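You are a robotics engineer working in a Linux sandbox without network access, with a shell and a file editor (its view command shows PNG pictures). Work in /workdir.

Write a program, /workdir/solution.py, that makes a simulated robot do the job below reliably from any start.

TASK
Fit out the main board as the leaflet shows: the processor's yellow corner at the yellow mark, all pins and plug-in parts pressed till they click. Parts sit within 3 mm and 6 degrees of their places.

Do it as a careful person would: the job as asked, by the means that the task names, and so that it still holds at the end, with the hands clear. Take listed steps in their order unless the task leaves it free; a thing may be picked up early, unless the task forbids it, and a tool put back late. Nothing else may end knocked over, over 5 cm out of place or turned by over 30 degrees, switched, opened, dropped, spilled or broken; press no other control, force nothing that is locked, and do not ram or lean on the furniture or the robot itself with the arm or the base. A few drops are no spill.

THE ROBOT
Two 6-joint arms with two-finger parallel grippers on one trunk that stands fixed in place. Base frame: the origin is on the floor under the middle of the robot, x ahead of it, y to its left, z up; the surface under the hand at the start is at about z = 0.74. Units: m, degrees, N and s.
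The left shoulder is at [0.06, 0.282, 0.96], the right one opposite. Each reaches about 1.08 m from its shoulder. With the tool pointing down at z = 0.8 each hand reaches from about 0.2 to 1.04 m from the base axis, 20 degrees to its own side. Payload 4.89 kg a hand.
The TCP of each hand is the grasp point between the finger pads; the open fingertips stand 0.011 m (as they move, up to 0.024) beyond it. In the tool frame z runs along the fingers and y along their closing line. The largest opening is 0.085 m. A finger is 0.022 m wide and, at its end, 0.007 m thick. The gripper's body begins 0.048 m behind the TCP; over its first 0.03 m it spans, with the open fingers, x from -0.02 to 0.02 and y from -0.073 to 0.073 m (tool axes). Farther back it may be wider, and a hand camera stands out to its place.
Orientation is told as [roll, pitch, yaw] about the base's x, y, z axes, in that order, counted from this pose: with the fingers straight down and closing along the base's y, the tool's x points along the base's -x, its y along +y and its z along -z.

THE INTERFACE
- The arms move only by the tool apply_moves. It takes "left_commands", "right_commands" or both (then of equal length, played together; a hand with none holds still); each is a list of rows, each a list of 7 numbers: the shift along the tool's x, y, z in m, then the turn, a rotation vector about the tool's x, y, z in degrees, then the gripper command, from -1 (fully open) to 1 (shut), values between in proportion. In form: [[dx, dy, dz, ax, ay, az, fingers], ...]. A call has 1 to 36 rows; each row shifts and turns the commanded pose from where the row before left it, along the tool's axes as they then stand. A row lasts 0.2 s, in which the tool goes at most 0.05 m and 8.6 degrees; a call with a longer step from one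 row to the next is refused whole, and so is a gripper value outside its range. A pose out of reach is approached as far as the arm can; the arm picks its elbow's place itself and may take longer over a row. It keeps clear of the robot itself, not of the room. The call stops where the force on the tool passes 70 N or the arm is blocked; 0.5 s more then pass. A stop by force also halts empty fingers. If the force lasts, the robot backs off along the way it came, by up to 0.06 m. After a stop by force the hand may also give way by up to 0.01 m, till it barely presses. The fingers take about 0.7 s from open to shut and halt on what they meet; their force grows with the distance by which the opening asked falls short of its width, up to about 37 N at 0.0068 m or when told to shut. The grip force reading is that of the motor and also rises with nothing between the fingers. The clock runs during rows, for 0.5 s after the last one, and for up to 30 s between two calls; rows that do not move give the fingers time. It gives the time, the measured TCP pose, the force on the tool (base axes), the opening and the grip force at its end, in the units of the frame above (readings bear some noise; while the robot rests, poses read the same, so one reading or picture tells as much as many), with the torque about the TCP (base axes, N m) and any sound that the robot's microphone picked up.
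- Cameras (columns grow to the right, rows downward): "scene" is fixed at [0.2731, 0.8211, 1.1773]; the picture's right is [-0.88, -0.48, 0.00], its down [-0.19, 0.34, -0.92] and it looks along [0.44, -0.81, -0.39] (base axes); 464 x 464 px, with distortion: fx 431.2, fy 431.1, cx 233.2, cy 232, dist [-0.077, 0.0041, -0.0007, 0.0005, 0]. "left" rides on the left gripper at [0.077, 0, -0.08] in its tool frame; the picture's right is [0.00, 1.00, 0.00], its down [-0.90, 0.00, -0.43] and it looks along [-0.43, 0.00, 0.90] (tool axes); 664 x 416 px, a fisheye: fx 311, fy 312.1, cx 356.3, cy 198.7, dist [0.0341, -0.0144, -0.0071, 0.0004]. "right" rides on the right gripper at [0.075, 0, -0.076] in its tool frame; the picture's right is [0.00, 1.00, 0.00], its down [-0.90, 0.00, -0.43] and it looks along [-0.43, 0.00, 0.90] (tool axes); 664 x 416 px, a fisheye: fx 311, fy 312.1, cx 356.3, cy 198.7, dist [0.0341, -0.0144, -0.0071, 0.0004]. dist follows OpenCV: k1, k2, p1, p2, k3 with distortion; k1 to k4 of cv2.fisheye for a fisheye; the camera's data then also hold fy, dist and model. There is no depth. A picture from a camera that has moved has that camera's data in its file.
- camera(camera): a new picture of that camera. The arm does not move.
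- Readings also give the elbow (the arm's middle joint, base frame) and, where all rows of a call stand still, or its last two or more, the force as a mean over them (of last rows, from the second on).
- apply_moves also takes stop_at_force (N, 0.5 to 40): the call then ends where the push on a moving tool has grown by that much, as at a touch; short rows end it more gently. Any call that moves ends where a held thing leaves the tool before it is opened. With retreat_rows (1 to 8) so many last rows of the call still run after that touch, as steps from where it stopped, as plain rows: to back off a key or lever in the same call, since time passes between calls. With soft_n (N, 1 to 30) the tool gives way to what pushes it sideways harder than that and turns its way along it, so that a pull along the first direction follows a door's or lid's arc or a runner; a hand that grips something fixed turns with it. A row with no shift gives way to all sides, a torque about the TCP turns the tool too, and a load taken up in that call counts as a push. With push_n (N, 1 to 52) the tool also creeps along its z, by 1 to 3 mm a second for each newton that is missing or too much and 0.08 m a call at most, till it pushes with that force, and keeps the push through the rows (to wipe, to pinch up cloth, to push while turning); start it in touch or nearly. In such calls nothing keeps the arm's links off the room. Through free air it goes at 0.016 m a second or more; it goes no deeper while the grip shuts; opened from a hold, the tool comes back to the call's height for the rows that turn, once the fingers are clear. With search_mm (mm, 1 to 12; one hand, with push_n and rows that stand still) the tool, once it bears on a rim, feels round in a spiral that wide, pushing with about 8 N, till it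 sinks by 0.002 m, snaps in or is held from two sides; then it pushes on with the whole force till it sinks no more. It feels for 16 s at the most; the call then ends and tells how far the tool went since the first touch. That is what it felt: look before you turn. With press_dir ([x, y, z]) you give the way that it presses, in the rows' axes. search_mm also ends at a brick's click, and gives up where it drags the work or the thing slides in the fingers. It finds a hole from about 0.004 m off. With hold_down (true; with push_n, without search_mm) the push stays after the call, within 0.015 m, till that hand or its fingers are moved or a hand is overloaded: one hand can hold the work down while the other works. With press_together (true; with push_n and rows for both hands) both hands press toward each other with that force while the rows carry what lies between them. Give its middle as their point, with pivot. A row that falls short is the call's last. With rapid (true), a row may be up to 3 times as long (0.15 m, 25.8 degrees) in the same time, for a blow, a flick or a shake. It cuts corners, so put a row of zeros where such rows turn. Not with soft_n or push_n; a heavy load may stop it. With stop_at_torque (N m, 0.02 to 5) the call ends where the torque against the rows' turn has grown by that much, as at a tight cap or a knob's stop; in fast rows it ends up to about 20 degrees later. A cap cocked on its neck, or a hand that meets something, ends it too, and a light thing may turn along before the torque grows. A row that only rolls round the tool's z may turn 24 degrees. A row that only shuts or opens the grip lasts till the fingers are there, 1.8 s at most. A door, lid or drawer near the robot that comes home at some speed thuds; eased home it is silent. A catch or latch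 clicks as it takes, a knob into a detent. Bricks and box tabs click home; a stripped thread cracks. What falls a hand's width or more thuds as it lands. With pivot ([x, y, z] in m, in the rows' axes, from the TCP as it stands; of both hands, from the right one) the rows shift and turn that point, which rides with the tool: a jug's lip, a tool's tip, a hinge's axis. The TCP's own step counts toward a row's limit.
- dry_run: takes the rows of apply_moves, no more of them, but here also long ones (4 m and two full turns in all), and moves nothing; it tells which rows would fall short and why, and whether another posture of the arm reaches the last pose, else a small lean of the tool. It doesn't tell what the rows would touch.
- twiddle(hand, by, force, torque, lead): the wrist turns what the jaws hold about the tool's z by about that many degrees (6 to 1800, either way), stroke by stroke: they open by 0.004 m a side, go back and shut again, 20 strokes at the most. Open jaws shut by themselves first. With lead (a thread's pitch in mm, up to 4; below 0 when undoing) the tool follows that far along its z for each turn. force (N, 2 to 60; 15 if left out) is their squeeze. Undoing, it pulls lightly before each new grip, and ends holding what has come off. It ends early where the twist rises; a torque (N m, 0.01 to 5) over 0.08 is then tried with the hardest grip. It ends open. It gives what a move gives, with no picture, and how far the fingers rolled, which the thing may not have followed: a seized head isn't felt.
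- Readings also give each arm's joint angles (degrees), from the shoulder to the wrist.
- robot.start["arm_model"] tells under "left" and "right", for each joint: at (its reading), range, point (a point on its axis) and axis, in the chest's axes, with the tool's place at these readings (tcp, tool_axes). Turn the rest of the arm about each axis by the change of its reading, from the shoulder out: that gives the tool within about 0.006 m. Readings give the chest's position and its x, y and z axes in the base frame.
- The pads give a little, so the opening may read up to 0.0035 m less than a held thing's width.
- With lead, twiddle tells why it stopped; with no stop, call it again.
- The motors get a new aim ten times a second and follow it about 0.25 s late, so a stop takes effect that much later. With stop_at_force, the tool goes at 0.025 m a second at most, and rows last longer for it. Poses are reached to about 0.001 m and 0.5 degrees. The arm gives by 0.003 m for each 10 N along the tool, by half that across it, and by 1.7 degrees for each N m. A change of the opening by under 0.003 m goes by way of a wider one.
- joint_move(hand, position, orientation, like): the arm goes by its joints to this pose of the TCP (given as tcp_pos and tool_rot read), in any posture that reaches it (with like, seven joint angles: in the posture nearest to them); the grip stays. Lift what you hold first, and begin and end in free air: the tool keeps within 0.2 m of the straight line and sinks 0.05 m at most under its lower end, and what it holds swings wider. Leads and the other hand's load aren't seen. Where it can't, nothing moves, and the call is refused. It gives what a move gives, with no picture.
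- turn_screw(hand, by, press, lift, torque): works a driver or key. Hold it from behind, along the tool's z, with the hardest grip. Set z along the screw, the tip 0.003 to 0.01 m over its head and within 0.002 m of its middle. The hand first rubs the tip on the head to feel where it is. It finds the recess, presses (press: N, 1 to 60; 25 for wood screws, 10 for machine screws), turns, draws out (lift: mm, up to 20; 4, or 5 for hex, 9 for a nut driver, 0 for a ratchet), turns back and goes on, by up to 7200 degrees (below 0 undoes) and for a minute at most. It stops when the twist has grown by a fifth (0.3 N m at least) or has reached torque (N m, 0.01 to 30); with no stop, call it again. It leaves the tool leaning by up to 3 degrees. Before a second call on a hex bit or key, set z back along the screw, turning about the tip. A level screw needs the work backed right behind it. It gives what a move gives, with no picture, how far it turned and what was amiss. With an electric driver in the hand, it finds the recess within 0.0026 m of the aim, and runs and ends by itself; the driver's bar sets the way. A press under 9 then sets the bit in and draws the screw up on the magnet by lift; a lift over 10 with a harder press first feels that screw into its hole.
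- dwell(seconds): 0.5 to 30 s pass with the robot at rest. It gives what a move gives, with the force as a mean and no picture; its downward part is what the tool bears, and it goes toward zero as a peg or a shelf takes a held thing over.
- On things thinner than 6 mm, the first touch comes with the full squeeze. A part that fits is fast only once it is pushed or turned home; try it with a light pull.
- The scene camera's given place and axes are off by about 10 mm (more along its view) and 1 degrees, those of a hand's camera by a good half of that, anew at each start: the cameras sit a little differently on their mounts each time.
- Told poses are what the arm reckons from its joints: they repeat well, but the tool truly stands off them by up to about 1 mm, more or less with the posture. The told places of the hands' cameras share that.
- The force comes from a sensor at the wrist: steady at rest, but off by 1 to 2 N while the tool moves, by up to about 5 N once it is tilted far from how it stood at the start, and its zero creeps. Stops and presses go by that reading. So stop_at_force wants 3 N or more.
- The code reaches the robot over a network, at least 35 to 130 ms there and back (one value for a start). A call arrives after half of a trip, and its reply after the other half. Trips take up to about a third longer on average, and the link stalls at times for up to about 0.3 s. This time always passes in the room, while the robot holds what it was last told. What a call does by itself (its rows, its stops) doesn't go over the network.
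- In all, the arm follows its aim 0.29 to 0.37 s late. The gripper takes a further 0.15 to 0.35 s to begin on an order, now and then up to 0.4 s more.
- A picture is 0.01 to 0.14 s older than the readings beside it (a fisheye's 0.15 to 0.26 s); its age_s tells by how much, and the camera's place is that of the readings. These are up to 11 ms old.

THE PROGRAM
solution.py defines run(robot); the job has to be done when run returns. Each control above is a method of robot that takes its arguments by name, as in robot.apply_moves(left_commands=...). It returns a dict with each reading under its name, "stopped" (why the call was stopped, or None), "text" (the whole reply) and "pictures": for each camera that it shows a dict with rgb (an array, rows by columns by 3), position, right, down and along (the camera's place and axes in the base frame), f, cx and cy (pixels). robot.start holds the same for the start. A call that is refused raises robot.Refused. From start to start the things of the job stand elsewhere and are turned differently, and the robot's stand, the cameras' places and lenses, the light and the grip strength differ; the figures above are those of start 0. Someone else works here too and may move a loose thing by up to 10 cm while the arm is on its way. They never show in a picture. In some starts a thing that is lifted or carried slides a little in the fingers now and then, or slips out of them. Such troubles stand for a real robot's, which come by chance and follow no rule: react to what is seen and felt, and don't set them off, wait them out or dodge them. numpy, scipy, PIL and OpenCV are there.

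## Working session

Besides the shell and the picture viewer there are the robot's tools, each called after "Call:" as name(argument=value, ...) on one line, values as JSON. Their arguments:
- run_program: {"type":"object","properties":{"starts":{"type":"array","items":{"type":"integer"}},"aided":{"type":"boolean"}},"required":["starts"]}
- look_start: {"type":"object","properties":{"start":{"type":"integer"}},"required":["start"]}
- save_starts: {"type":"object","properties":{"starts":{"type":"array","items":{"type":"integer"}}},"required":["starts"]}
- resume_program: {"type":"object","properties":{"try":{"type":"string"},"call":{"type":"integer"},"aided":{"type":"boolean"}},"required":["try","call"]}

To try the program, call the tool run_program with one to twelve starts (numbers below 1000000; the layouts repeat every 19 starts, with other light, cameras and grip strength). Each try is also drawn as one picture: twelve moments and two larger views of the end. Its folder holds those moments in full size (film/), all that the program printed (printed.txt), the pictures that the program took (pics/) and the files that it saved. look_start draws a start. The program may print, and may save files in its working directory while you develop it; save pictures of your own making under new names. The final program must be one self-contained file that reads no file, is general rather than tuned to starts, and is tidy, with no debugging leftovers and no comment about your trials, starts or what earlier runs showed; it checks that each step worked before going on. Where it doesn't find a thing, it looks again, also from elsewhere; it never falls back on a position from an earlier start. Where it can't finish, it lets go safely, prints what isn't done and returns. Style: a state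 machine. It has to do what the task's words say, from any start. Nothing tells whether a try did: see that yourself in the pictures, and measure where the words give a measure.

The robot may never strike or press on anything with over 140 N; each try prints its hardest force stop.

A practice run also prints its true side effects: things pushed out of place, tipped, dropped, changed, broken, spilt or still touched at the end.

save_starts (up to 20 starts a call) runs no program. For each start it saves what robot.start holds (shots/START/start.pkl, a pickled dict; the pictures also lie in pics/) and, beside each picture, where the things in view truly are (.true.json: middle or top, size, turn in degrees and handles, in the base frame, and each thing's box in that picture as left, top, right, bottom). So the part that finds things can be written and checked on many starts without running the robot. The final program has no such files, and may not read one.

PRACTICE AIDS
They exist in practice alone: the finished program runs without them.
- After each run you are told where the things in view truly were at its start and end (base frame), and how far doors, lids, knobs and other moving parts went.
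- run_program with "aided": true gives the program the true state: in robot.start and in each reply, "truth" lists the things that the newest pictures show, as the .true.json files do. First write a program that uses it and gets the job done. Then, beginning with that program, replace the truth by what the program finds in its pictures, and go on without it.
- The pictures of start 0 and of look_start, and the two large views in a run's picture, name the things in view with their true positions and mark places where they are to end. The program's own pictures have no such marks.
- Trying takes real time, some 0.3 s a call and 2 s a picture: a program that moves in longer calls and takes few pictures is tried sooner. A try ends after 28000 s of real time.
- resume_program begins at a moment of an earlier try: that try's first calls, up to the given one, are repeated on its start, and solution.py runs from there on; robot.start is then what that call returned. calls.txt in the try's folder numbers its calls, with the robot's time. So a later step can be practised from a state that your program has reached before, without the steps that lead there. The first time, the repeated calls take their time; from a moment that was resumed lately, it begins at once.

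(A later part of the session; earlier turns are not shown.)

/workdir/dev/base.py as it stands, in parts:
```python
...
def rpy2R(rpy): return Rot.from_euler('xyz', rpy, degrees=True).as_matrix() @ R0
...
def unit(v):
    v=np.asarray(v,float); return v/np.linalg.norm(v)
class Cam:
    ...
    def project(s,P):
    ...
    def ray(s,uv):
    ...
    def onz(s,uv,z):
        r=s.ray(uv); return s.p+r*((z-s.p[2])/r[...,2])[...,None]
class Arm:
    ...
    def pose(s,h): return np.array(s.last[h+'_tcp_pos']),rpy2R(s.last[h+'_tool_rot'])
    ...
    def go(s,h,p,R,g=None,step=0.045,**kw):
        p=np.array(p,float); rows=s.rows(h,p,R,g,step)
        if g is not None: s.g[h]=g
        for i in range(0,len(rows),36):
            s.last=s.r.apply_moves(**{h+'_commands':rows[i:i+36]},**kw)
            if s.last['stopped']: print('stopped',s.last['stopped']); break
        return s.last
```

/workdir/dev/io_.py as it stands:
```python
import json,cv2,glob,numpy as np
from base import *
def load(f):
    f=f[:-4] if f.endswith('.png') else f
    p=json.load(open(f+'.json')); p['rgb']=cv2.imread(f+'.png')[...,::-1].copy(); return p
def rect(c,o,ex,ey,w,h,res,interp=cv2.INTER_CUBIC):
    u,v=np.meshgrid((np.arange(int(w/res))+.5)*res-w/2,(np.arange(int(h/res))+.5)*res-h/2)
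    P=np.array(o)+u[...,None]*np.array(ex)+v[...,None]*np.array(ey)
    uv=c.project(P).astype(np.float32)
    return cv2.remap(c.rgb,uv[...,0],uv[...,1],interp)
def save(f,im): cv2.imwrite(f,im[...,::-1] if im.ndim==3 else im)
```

View /workdir/v/m.png

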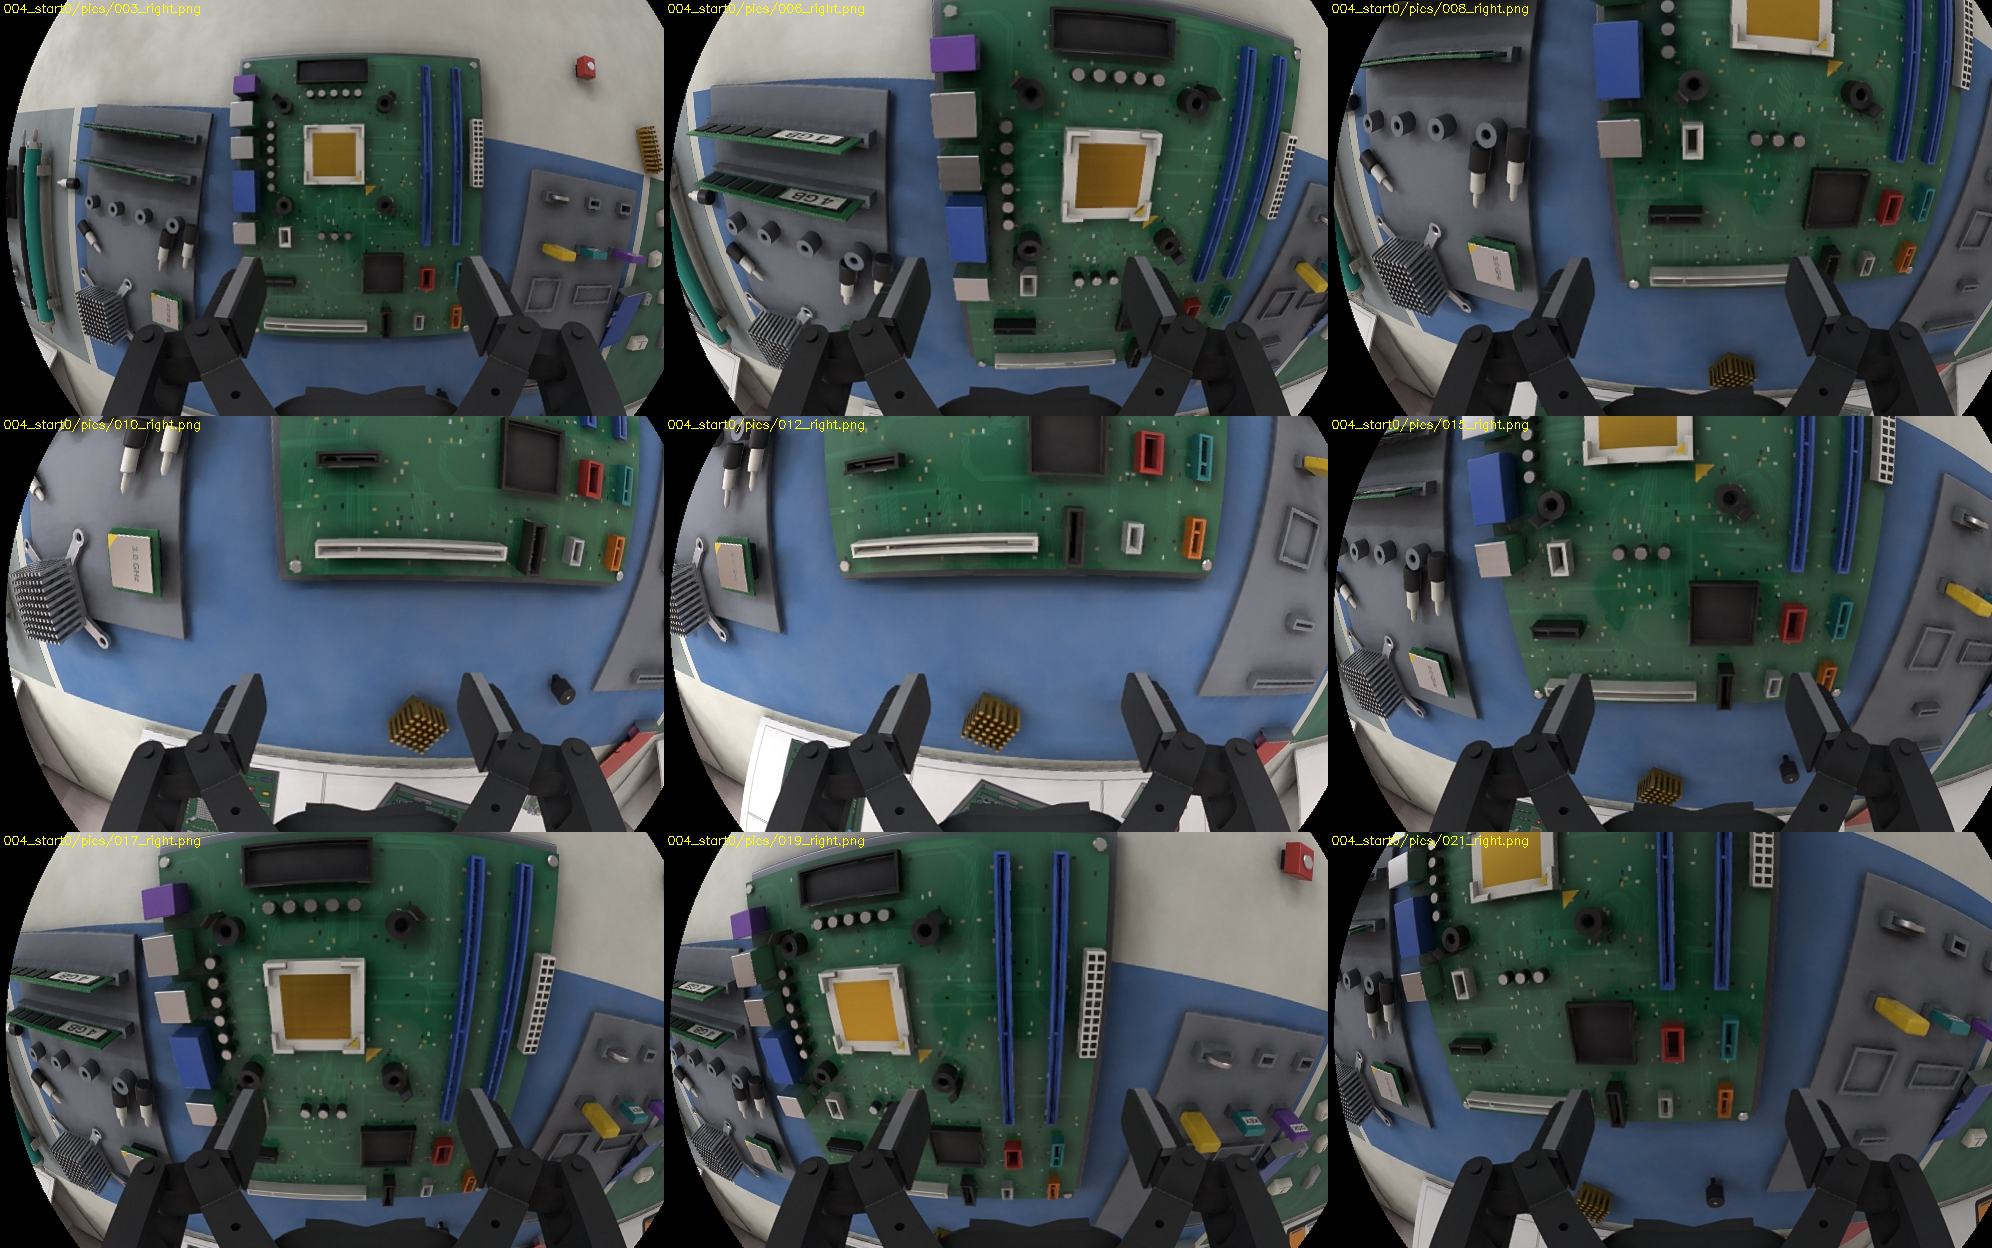

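View /workdir/v/m2.png

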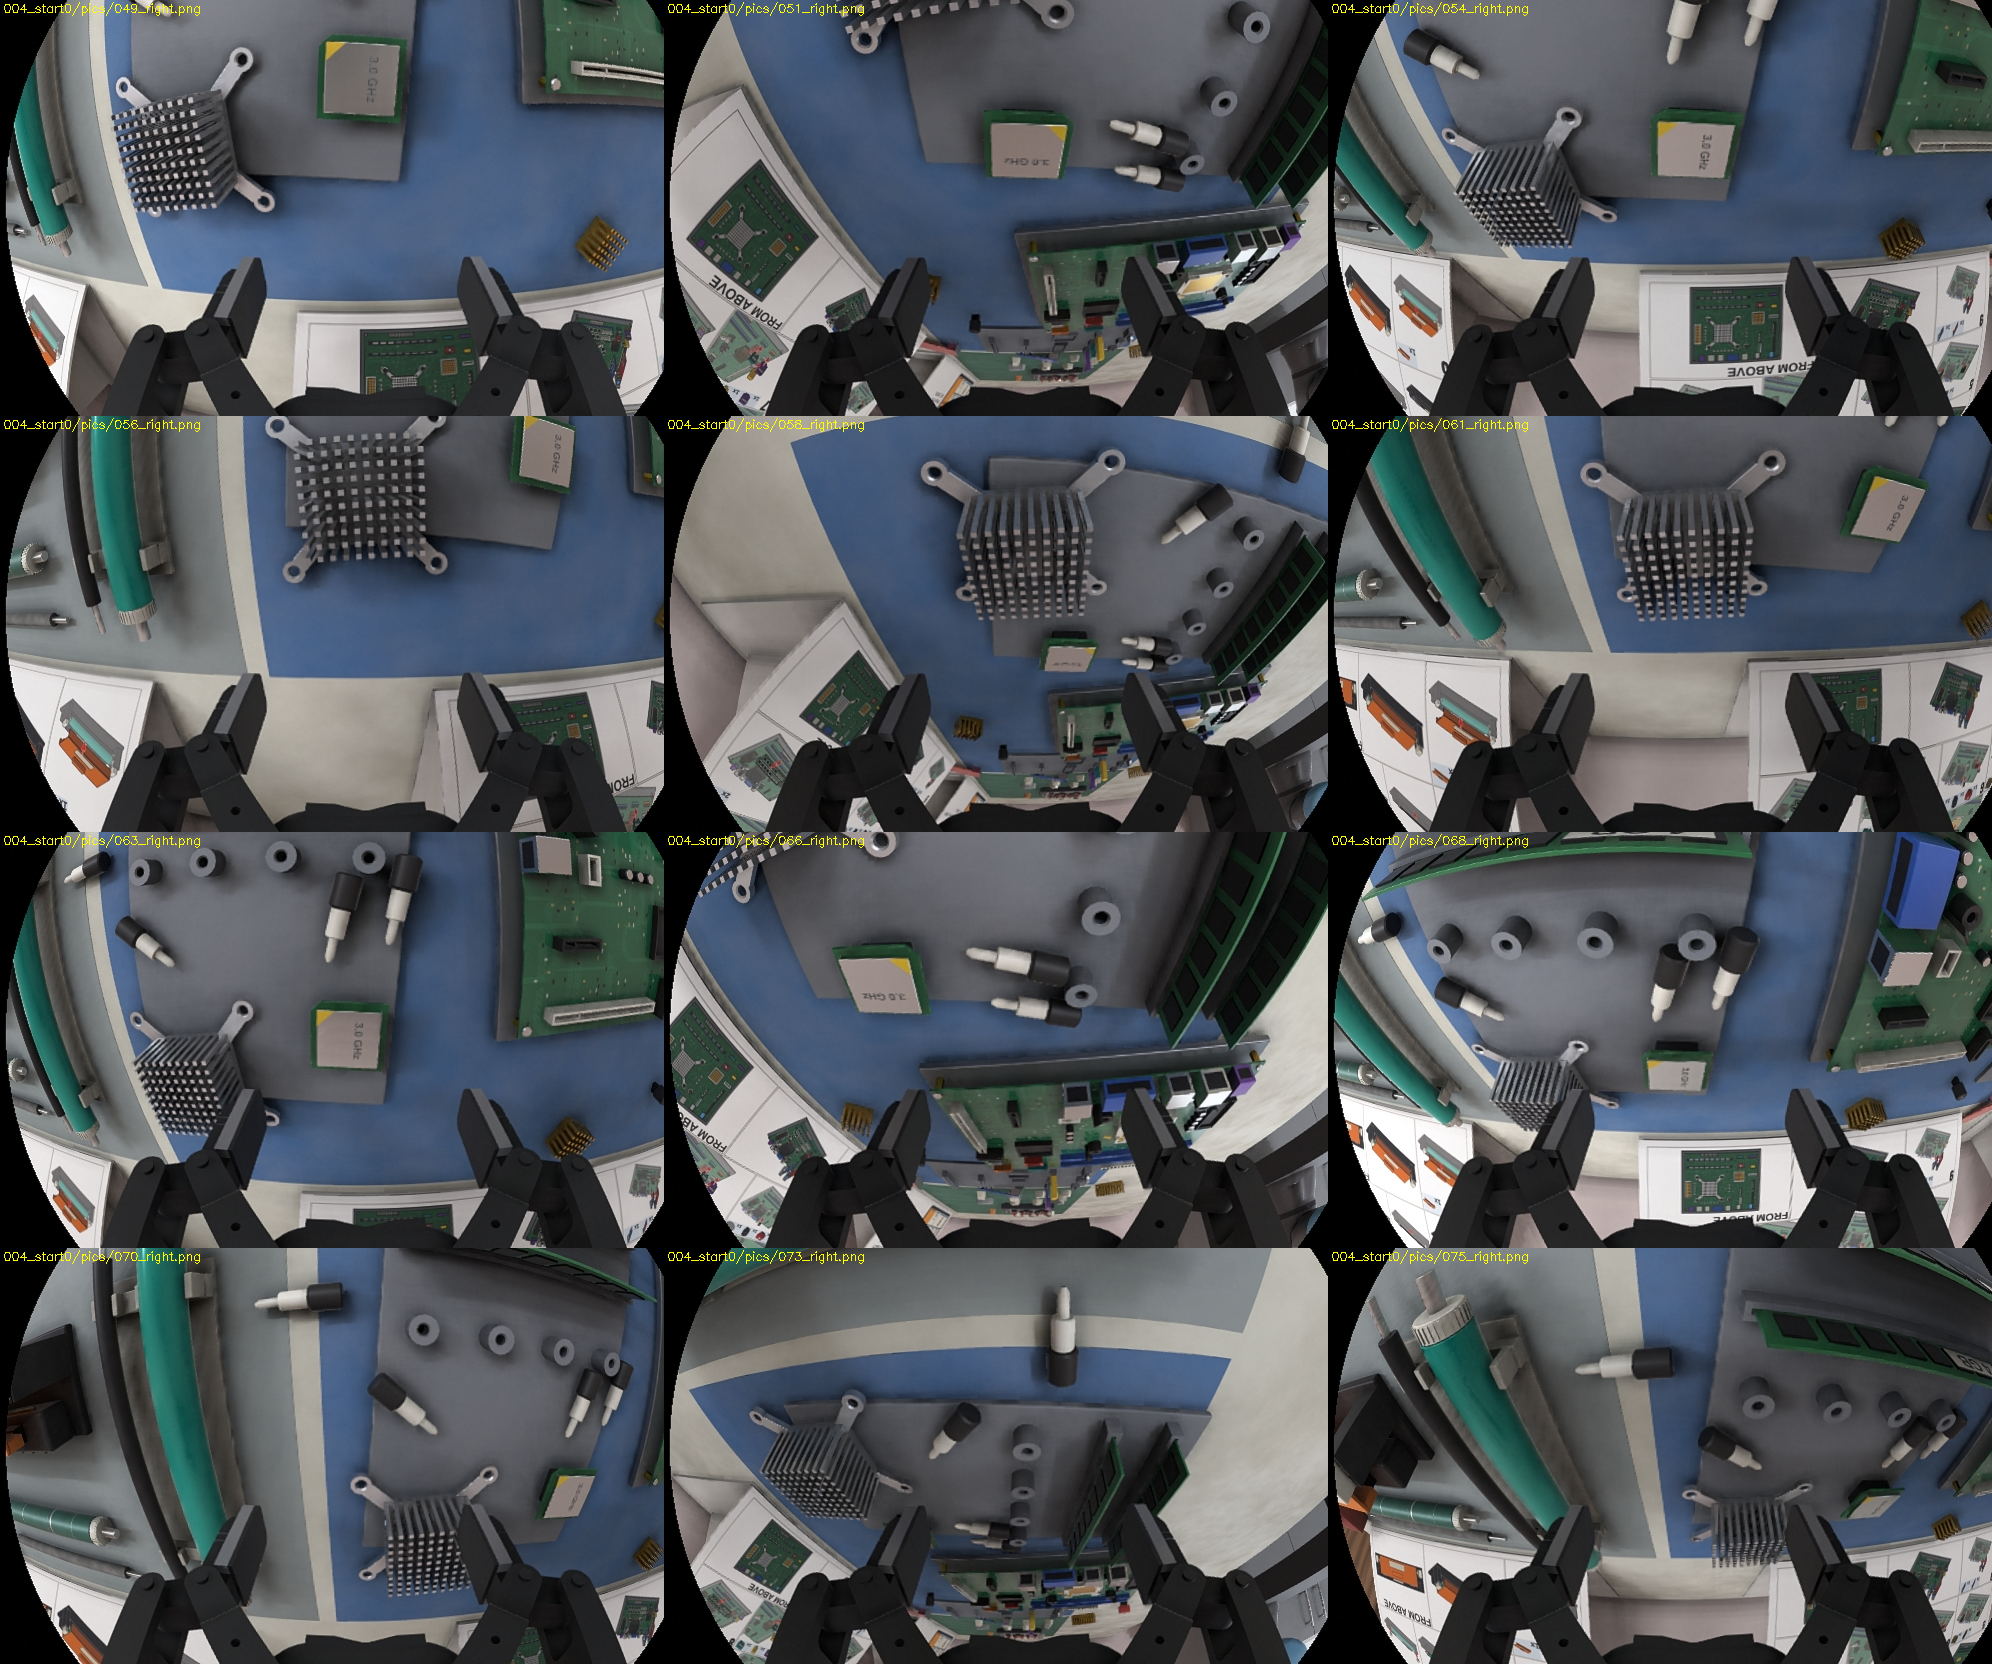

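View /workdir/v/m3.png

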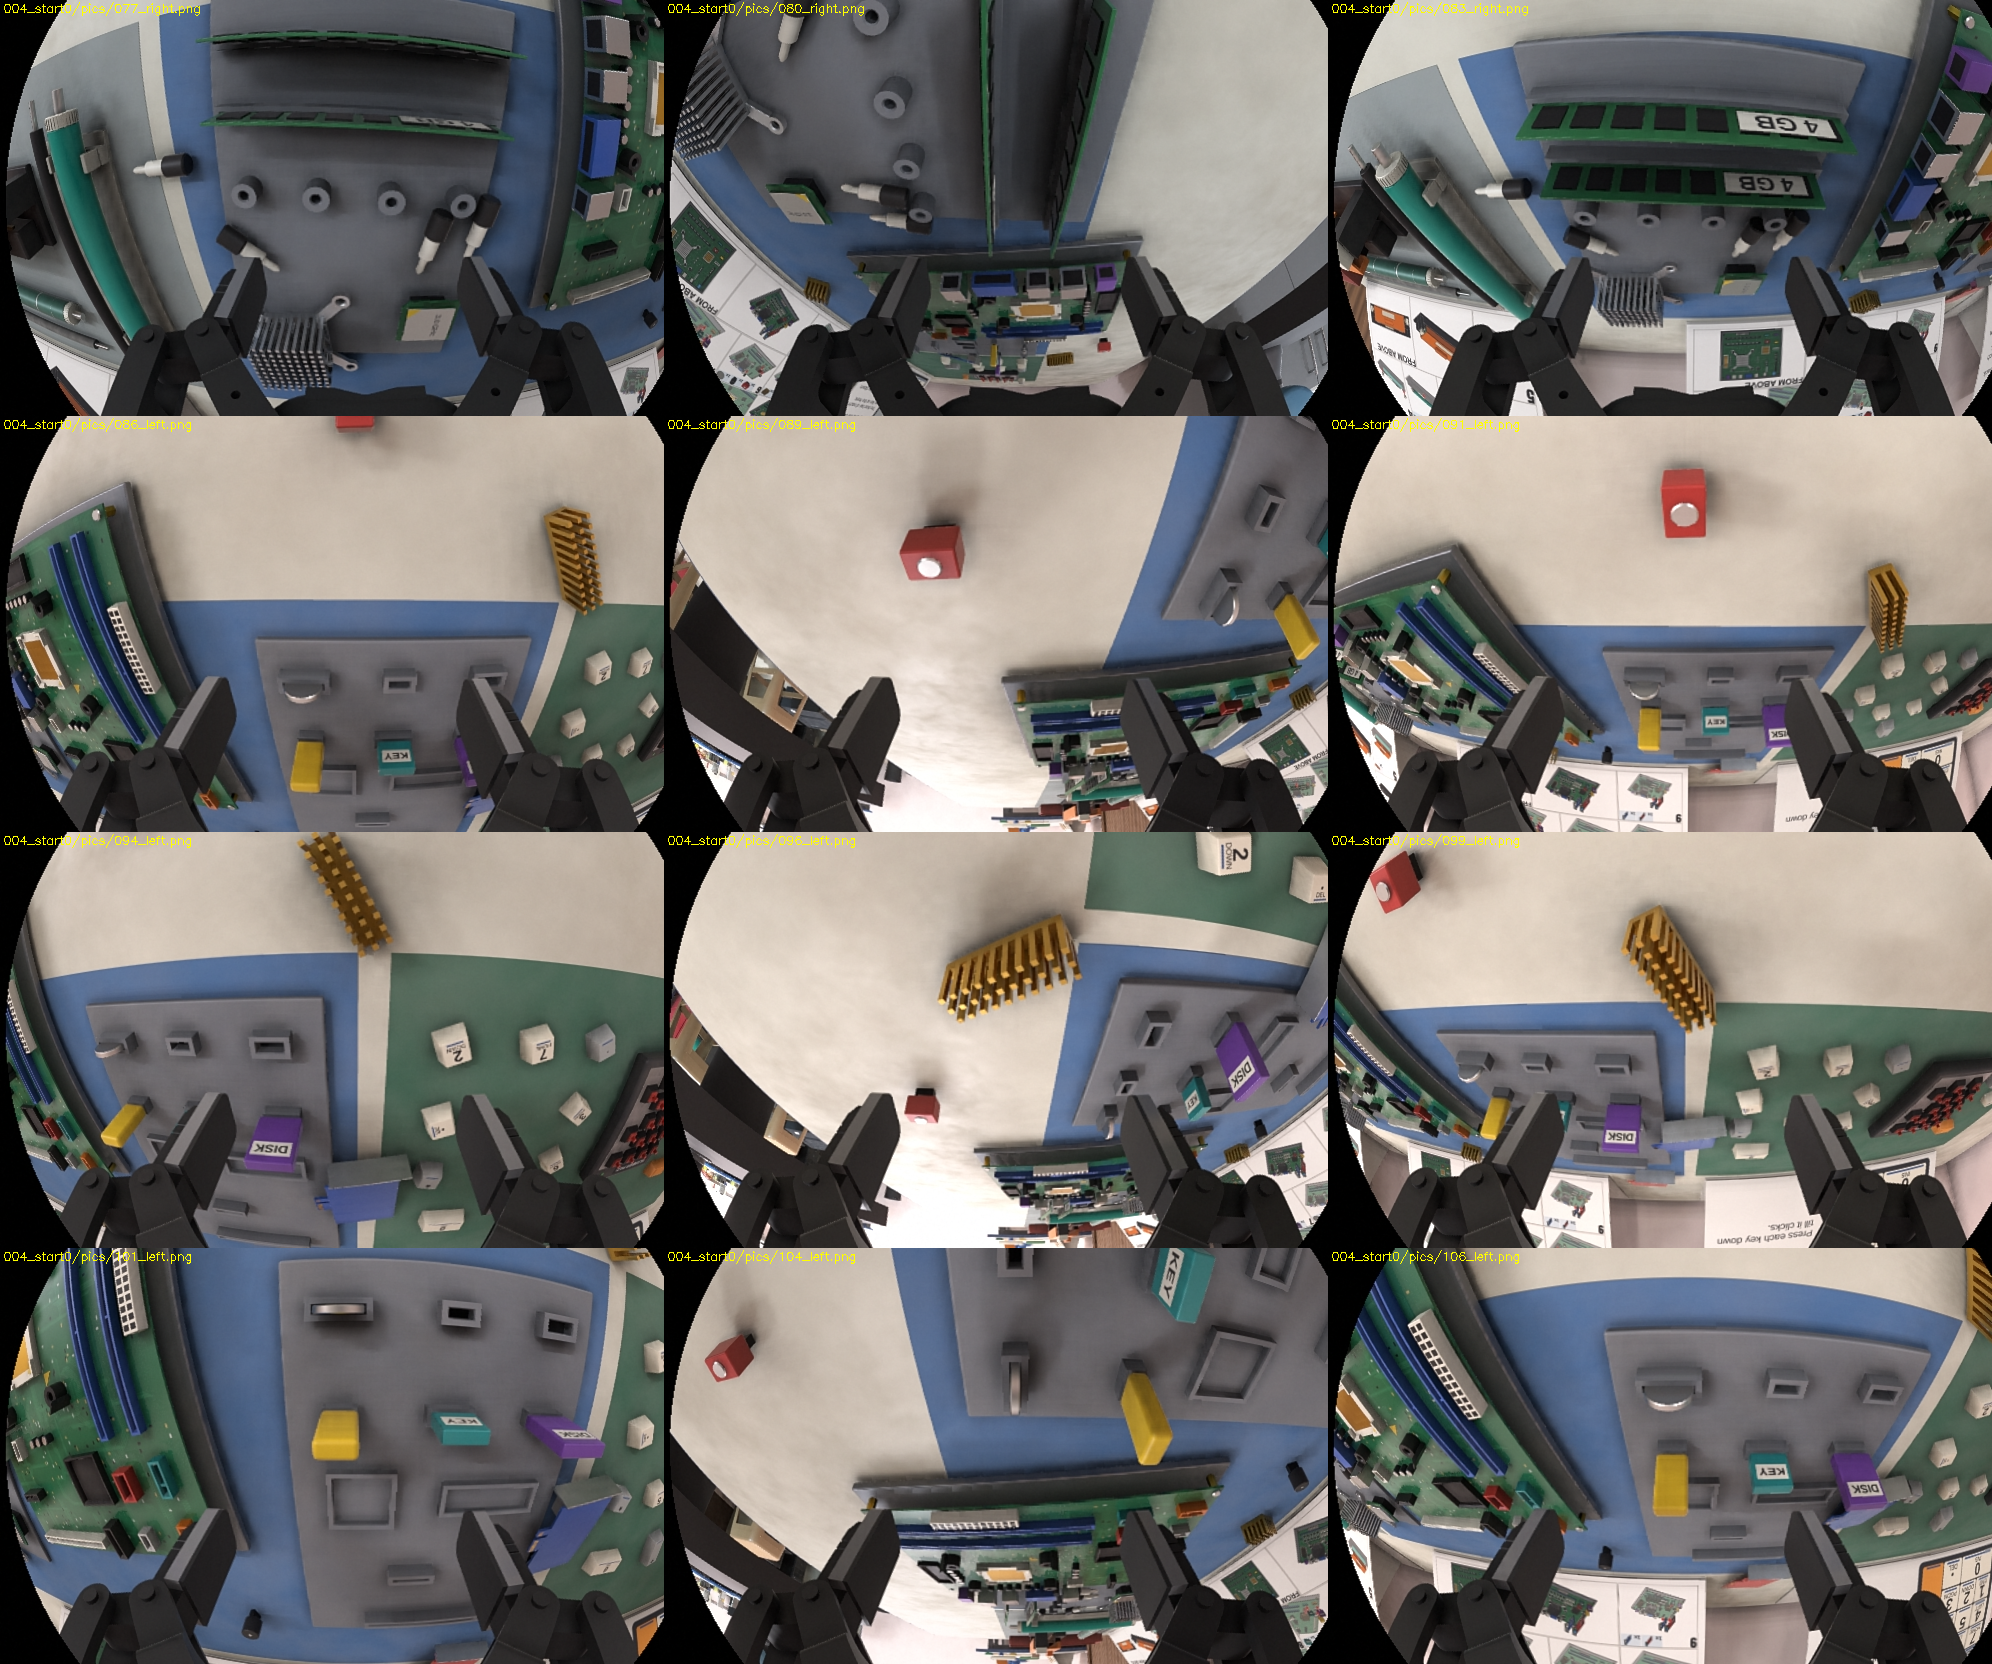

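View /workdir/v/m4.png

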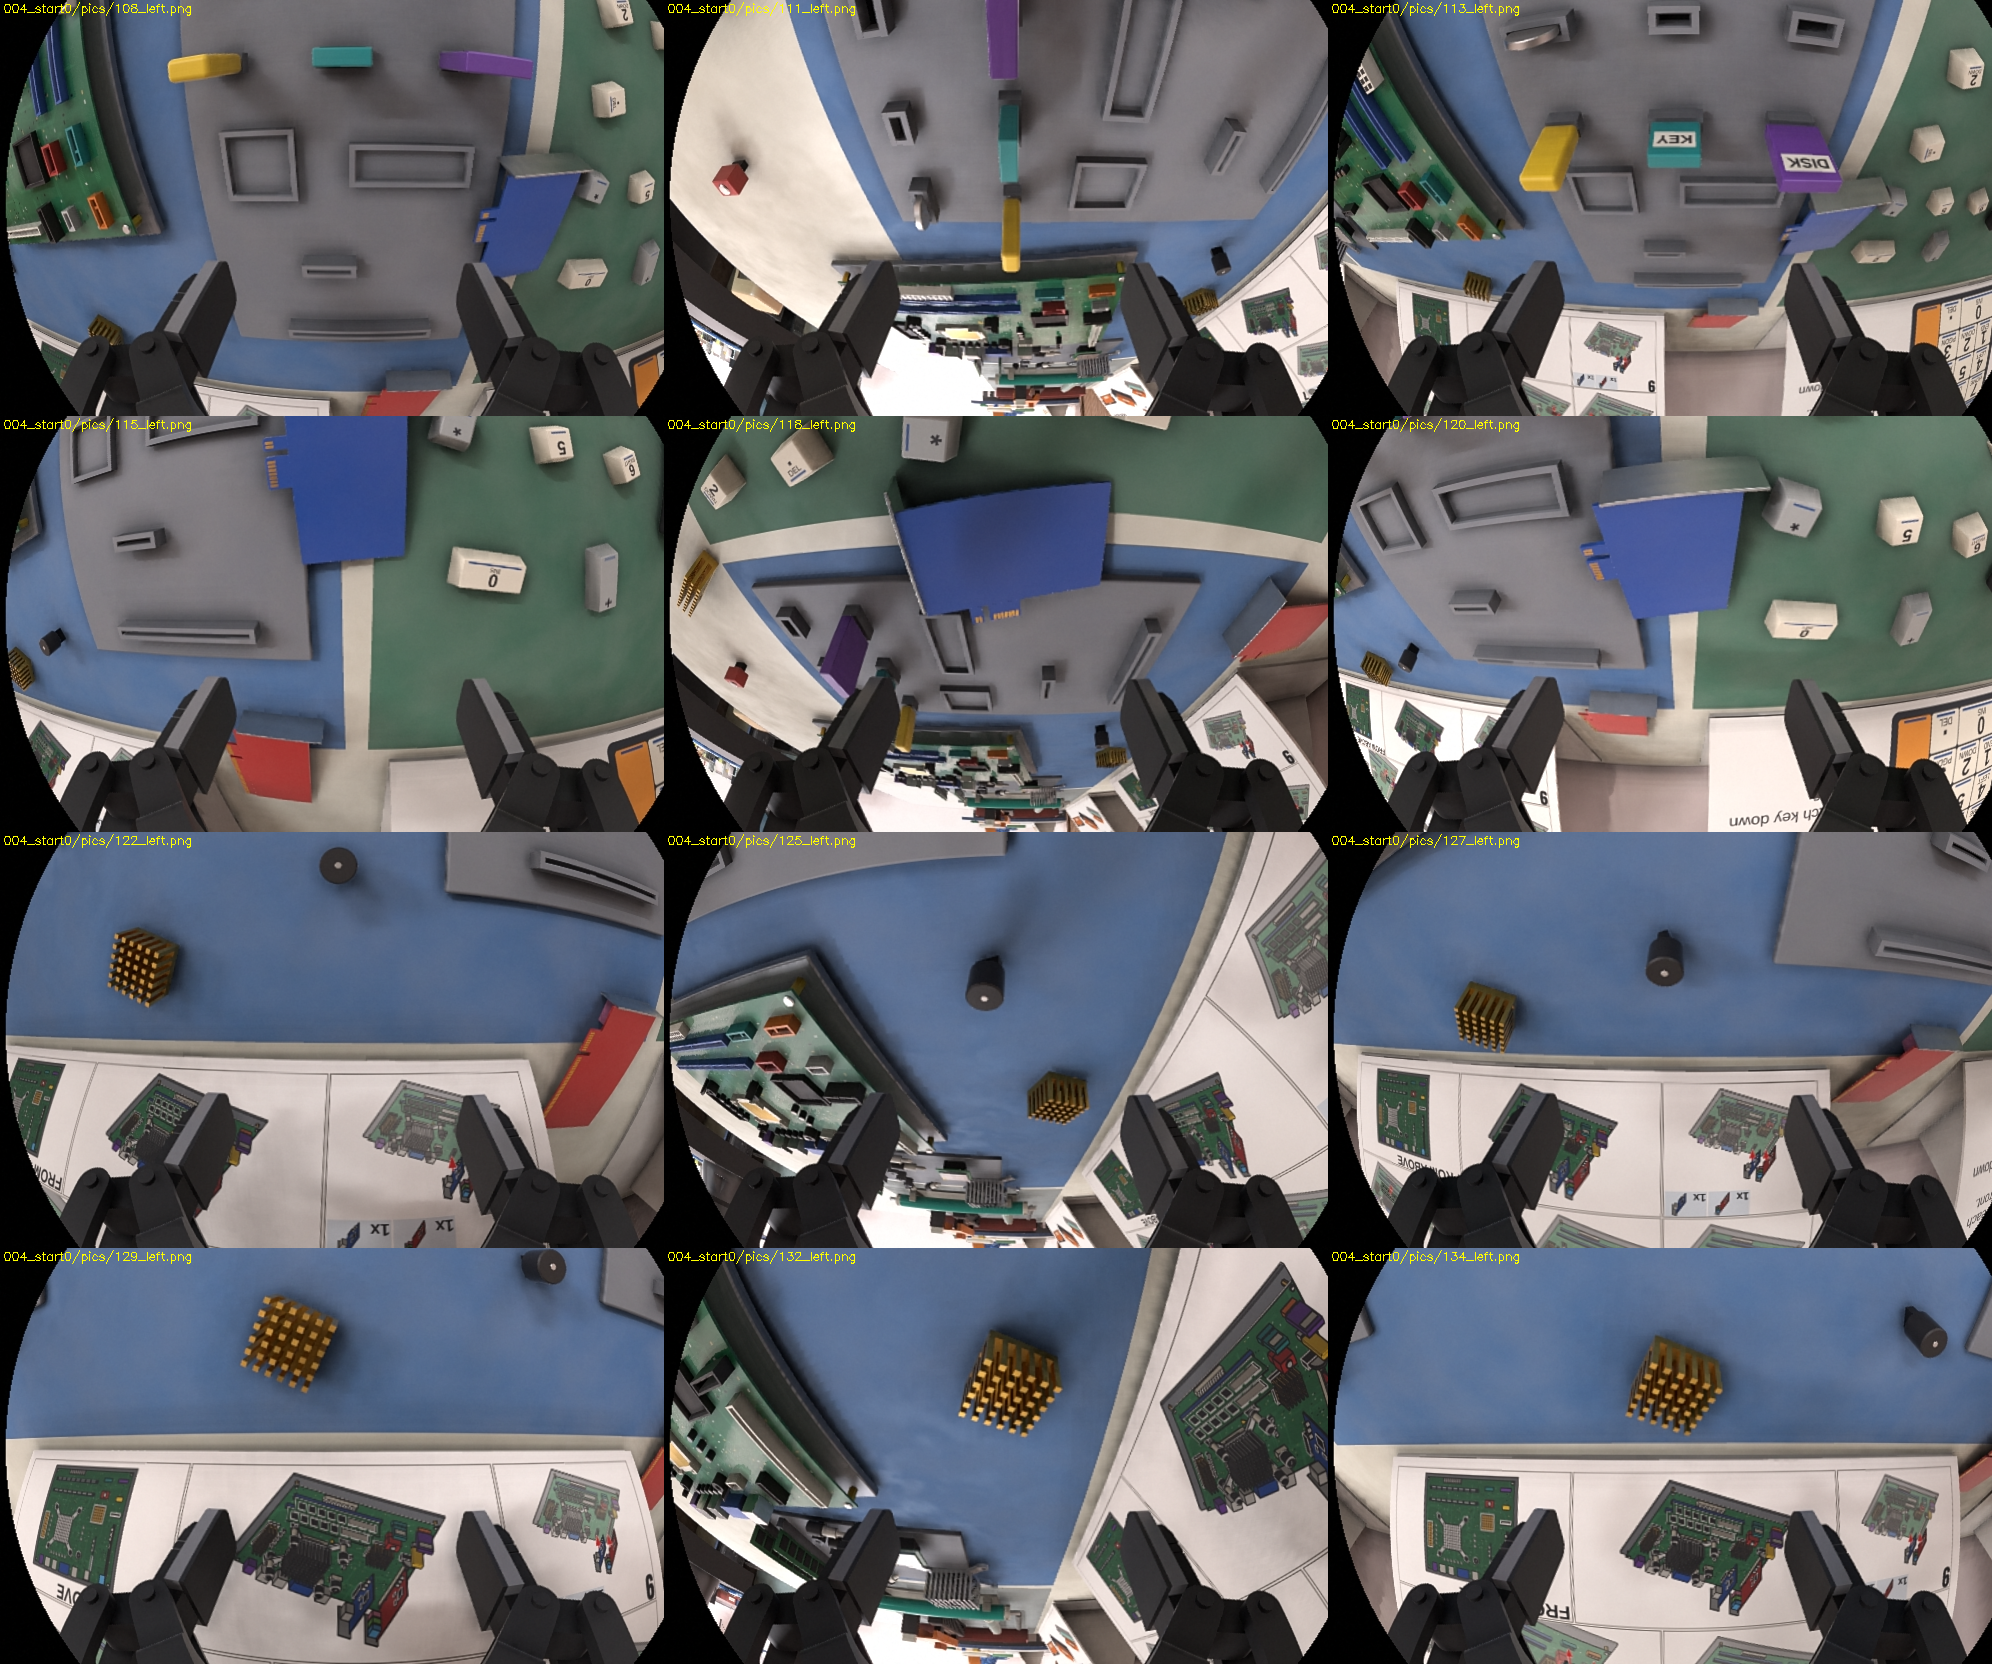

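```bash
cd /workdir; cat > dev/ba.py <<'EOF'
import sys; sys.path.insert(0,'/workdir/dev')
from io_ import *
from scipy.optimize import least_squares
from scipy.sparse import lil_matrix
import scipy.sparse as sp, scipy.sparse.linalg as spl
def feats(c):
    # rectify on the table plane, detect, map back
    sift=cv2.SIFT_create(contrastThreshold=0.012)
    o=c.onz(np.array([c.K[0,2],c.K[1,2]-60]),0.752); d=c.p[2]-0.752
    res=d/311*0.8; w=min(0.45,d*2.6); 
    im=rect(c,o,[0,1,0],[1,0,0],w,w,res)
    kp,de=sift.detectAndCompute(cv2.cvtColor(im,cv2.COLOR_RGB2GRAY),None)
    uv=np.array([k.pt for k in kp]); sz=np.array([k.size for k in kp])
    P=o+((uv[:,0]+.5-.25)*res-w/2)[:,None]*np.array([0,1,0])+((uv[:,1]+.5-.25)*res-w/2)[:,None]*np.array([1,0,0])
    px=c.project(P)
    ok=(px[:,1]>4)&(px[:,1]<400)&(px[:,0]>40)&(px[:,0]<640)&~((px[:,1]>250)&((np.abs(px[:,0]-360)>85)|(px[:,1]>375)))&(sz*res<0.004)
    return px[ok],P[ok],de[ok]
def tracks(cams,gate=0.02):
    F=[feats(c) for c in cams]; par={}
    def find(a):
        while par.setdefault(a,a)!=a: a=par[a]
        return a
    for i in range(len(cams)):
        for j in range(i):
            if np.linalg.norm(cams[i].p-cams[j].p)>0.25: continue
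            a,b=F[i],F[j]
            D=np.sqrt(np.maximum((a[2]**2).sum(1)[:,None]+(b[2]**2).sum(1)[None]-2*a[2]@b[2].T,0))
            G=np.linalg.norm(a[1][:,None,:2]-b[1][None,:,:2],axis=-1)
            D[G>gate]=1e4
            k=D.argmin(1); s=np.sort(D,1); m=(s[:,0]<200)&(s[:,0]<0.65*np.minimum(s[:,1],500))&(D.argmin(0)[k]==np.arange(len(k)))
            if m.sum()<10: continue
            for u in np.nonzero(m)[0]: par[find((i,u))]=find((j,k[u]))
    T={}
    for a in par: T.setdefault(find(a),[]).append(a)
    T=[t for t in T.values() if len(t)>=3 and len({a[0] for a in t})==len(t)]
    return [[(i,F[i][0][u]) for i,u in t] for t in T]
def moved(c,x):
    import copy; d=copy.copy(c); d.p=c.p+c.R@x[:3]; d.R=c.R@Rot.from_rotvec(x[3:6]).as_matrix(); return d
def tri(cams,obs):
    A=np.zeros((3,3)); b=np.zeros(3)
    for i,uv in obs:
        r=cams[i].ray(uv); M=np.eye(3)-np.outer(r,r); A+=M; b+=M@cams[i].p
    return np.linalg.solve(A+1e-9*np.eye(3),b)
def ba(cams,T,grp,sig=(0.0005,0.0015),intr=False,iters=25):
    n=len(cams); ng=max(grp)+1; he=np.zeros((ng,9)); pv=np.zeros((n,6))
    X=np.array([tri(cams,t) for t in T]); X[:,2]=np.clip(X[:,2],0.73,0.8)
    ci=np.array([i for t in T for i,_ in t]); pi=np.array([k for k,t in enumerate(T) for _ in t]); uv=np.array([u for t in T for _,u in t])
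    def cam(i,he,pv):
        c=moved(moved(cams[i],he[grp[i]]),pv[i]); c.K=c.K.copy(); h=he[grp[i]]
        c.K[0,0]*=1+h[6]; c.K[1,1]*=1+h[6]; c.K[0,2]+=h[7]*300; c.K[1,2]+=h[8]*300; return c
    def res(he,pv,X):
        r=np.zeros_like(uv)
        for i in range(n): m=ci==i; r[m]=cam(i,he,pv).project(X[pi[m]])-uv[m]
        return r
    N=len(uv); rows=np.arange(2*N); g=np.array(grp)[ci]
    for it in range(iters):
        r=res(he,pv,X); e=np.linalg.norm(r,axis=1); s=max(0.35,8*0.7**it); w=np.repeat(1/np.sqrt(1+(e/s)**2)/0.4,2)
        I,J,V=[],[],[]; eps=1e-6
        for k in range(9):
            h=he.copy(); h[:,k]+=eps; I.append(rows); J.append(np.repeat(g*9+k,2)); V.append(((res(h,pv,X)-r)/eps).ravel()*w)
        for k in range(6):
            h=pv.copy(); h[:,k]+=eps; I.append(rows); J.append(np.repeat(ng*9+ci*6+k,2)); V.append(((res(he,h,X)-r)/eps).ravel()*w)
        for k in range(3):
            h=X.copy(); h[:,k]+=eps; I.append(rows); J.append(np.repeat(ng*9+n*6+pi*3+k,2)); V.append(((res(he,pv,h)-r)/eps).ravel()*w)
        A=sp.csr_matrix((np.concatenate(V),(np.concatenate(I),np.concatenate(J))),shape=(2*N,ng*9+n*6+X.size))
        pr=np.concatenate([np.tile([1/.01]*3+[1/.02]*3+[1/(.02 if intr else 1e-7)]*3,ng),np.tile([1/sig[0]]*3+[1/sig[1]]*3,n),np.full(X.size,1/0.05)])**2
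        x=np.concatenate([he.ravel(),pv.ravel(),np.zeros(X.size)])
        d=spl.spsolve((A.T@A+sp.diags(pr)).tocsc(),-(A.T@(r.ravel()*w))-pr*x)
        he+=d[:ng*9].reshape(ng,9); pv+=d[ng*9:ng*9+n*6].reshape(n,6); X+=d[ng*9+n*6:].reshape(-1,3)
    e=np.linalg.norm(res(he,pv,X),axis=1)
    print('obs',N,'median err',np.median(e),'inl',(e<1).mean(),'per view',np.bincount(ci[e<1],minlength=n))
    return he,pv,X,[cam(i,he,pv) for i in range(n)]
if __name__=='__main__':
    np.set_printoptions(precision=2,suppress=True,linewidth=160)
    fs=[f for f in sorted(glob.glob(sys.argv[1]+'/pics/*.png')) if 'scene' not in f]
    cams=[Cam(load(f)) for f in fs]; grp=[int('left' in f) for f in fs]
    T=tracks(cams); print(len(T))
    for intr in (True,False):
        he,pv,X,cc=ba(cams,T,grp,intr=intr)
        for h in he: print('he mm',h[:3]*1e3,'deg',np.degrees(h[3:6]),'f%',h[6]*100,'c',h[7:]*300)
    for f,c,p in list(zip(fs,cams,pv))[:26]: print(f[-14:],c.R@p[:3]*1e3,np.degrees(c.R@p[3:]))
    pickle.dump((fs,cc,X),open(sys.argv[1]+'/ba.pkl','wb'))
    print(np.histogram(X[:,2],bins=np.arange(.735,.765,.0005)))
EOF
time python3 dev/ba.py runs/004_start0
```

```text
1104
obs 5133 median err 0.17343720557911746 inl 0.8051821546853691 per view [  1   0 156 184 241 119 138 269 236 161 223 136 154 215 246 204 183 236 227 126 131 133  32  12  55  24   3  27 113  14  30  13   2   8  18   2   2   1   0
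   2   3   0   2  10   1   5   6   0   7   1   1   2   3   1   0   6   6   2]
he mm [ -1.78  -1.16 -19.03] deg [ 0.06 -0.16  0.15] f% 0.06295176463450072 c [0.36 0.66]
he mm [3.89 3.37 2.52] deg [ 0.81 -0.   -0.4 ] f% -0.6938647682730651 c [1.99 4.07]
obs 5133 median err 0.17307862189417755 inl 0.8057666082213131 per view [  1   0 155 184 242 117 139 268 238 162 224 136 155 215 246 205 184 235 226 126 133 132  33  12  55  23   3  27 113  14  31  13   2   8  17   2   2   1   0
   2   4   0   2   9   1   5   7   0   7   1   1   1   2   1   0   6   6   2]
he mm [ -1.82  -1.29 -18.87] deg [ 0.14 -0.22  0.15] f% -2.7402816985700125e-10 c [0. 0.]
he mm [4.48 2.54 2.15] deg [ 1.21 -0.36 -0.55] f% -7.590511035577808e-11 c [-0.  0.]
s/000_left.png [0.1  0.1  0.05] [ 0.01 -0.02  0.02]
/000_right.png [0. 0. 0.] [0. 0. 0.]
/003_right.png [-0.09 -0.91  0.96] [-0.08  0.01  0.  ]
/006_right.png [0.43 0.89 0.03] [0.13 0.15 0.02]
/008_right.png [-0.7   0.06  0.27] [0.01 0.09 0.01]
/010_right.png [-0.44  0.28  0.54] [-0.02  0.04 -0.  ]
/012_right.png [ 0.17 -0.59  0.05] [-0.08 -0.01 -0.05]
/015_right.png [ 0.77  0.83 -0.77] [ 0.11 -0.16  0.04]
/017_right.png [ 0.21  0.22 -0.67] [ 0.11 -0.16  0.04]
/019_right.png [ 0.45 -0.28 -0.3 ] [-0.06  0.05  0.02]
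/021_right.png [-0.65 -0.03  0.55] [-0.02  0.12  0.01]
/024_right.png [-0.19  0.36  0.6 ] [ 0.05 -0.05 -0.03]
/026_right.png [-0.01  0.12 -0.56] [0.05 0.   0.  ]
/028_right.png [0.42 0.42 0.32] [-0.13 -0.16  0.07]
/031_right.png [-0.37  0.1   0.61] [0.02 0.19 0.04]
/033_right.png [0.06 0.09 0.16] [-0.02  0.05  0.  ]
/035_right.png [ 0.35 -0.59  0.64] [ 0.01 -0.03 -0.03]
/037_right.png [ 0.4   0.09 -0.61] [ 0.04 -0.17  0.04]
/040_right.png [0.53 0.29 0.22] [ 0.05 -0.13 -0.01]
/042_right.png [-0.15 -0.27  0.35] [-0.03 -0.01 -0.01]
/044_right.png [-0.48  0.47  0.  ] [0.01 0.24 0.05]
/046_right.png [-0.59  0.04 -1.08] [ 0.06 -0.03 -0.41]
/049_right.png [-0.16  0.62  0.19] [0.03 0.   0.12]
/051_right.png [ 0.18  0.04 -0.05] [-0.   -0.01 -0.  ]
/054_right.png [-0.27 -0.54 -0.3 ] [-0.12 -0.06  0.13]
/056_right.png [ 0.19  0.46 -0.76] [ 0.02 -0.02  0.04]
(array([  1,   0,   0,   1,   3,   4,   4,   1,   2,   0,   1,   2,   3,   3,   2,   1,   5,   2,   2,   6,   4,   5,   0,   1,   6,   3,   9,   3,   4,   4,
         2,   7,   9,   9,   8,   7,   4,   7,   6,   6,   7,   8,   6,   8,   6,   5,   5,  28, 429,  51,  17,  27,  14,   8,   2,   6,   8,   7,  14,  16]), array([0.73, 0.74, 0.74, 0.74, 0.74, 0.74, 0.74, 0.74, 0.74, 0.74, 0.74, 0.74, 0.74, 0.74, 0.74, 0.74, 0.74, 0.74, 0.74, 0.74, 0.74, 0.75, 0.75, 0.75, 0.75,
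       0.75, 0.75, 0.75, 0.75, 0.75, 0.75, 0.75, 0.75, 0.75, 0.75, 0.75, 0.75, 0.75, 0.75, 0.75, 0.75, 0.76, 0.76, 0.76, 0.76, 0.76, 0.76, 0.76, 0.76, 0.76,
       0.76, 0.76, 0.76, 0.76, 0.76, 0.76, 0.76, 0.76, 0.76, 0.76, 0.76]))
real	0m52.150s
user	1m16.297s
sys	0m4.315s
```

```bash
cd /workdir; cat dev/base.py > solution.py; cat >> solution.py <<'EOF'
import time,os
def run(robot):
    a=Arm(robot); log=[]
    print(os.getcwd(),os.cpu_count(),time.time())
    def shot(h):
        a.last=robot.dwell(seconds=0.5); r=robot.camera(camera=h); log.append({k:v for k,v in r.items()}); 
        log[-1]['st']={k:v for k,v in a.last.items() if k!='pictures'}
    def view(h,p,yaw,pitch,d,back=0,roll=0):
        R=Rot.from_euler('z',yaw,degrees=True).as_matrix()@rpy2R([roll,pitch,0])
        al=R@unit([-0.43+back,0,0.9])
        tcp=np.array(p)-al*d-R@np.array([0.076,0,-0.078])
        tcp[2]=max(tcp[2],0.81)
        a.go(h,tcp,R); p1,R1=a.pose(h); shot(h); p2,R2=a.pose(h)
        print(np.round((p1-tcp)*1e3,2),np.round((p2-tcp)*1e3,2),np.round(np.degrees(Rot.from_matrix(R2@R.T).as_rotvec()),2),a.last[h+'_contact_force'],a.last[h+'_joint angles'])
    B=np.array([0.62,0.04,0.755])
    a.go('left',[0.5,0.45,1.05],rpy2R([0,0,0]))
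    for h in ('right','left'):
        sg=1 if h=='right' else -1
        for yaw in (0,90*sg,-60*sg):
            view(h,B,yaw,20,0.2)
            view(h,B,yaw,-20,0.2)
            view(h,B,yaw,0,0.18,0,30)
            view(h,B,yaw,0,0.18,0,-30)
            if yaw==-60*sg: break
            for u,v in ((-.06,-.08),(-.06,0),(-.06,.08),(0.06,.08),(0.06,0),(.06,-0.08)):
                view(h,B+[u,v,0],yaw,5,0.12,0.25)
        a.go(h,[0.35,-0.1*sg,0.85],rpy2R([0,0,0]))
        for g in (-1,-0.5,0,0.5,0.8,1,-1):
            a.last=robot.apply_moves(**{h+'_commands':[[0,0,0,0,0,0,g]]}); shot(h); print(g,a.last[h+'_opening'],a.last[h+'_grip_force'],a.last['clock'])
        a.go(h,[0.5,-0.45*sg,1.05],rpy2R([0,0,0]))
    print(log[0]['text']); print(a.last['text']); print(log[0].keys(),a.last.keys())
    pickle.dump(log,open('log.pkl','wb')); print(time.time())
EOF
```

```text
(no output)
```

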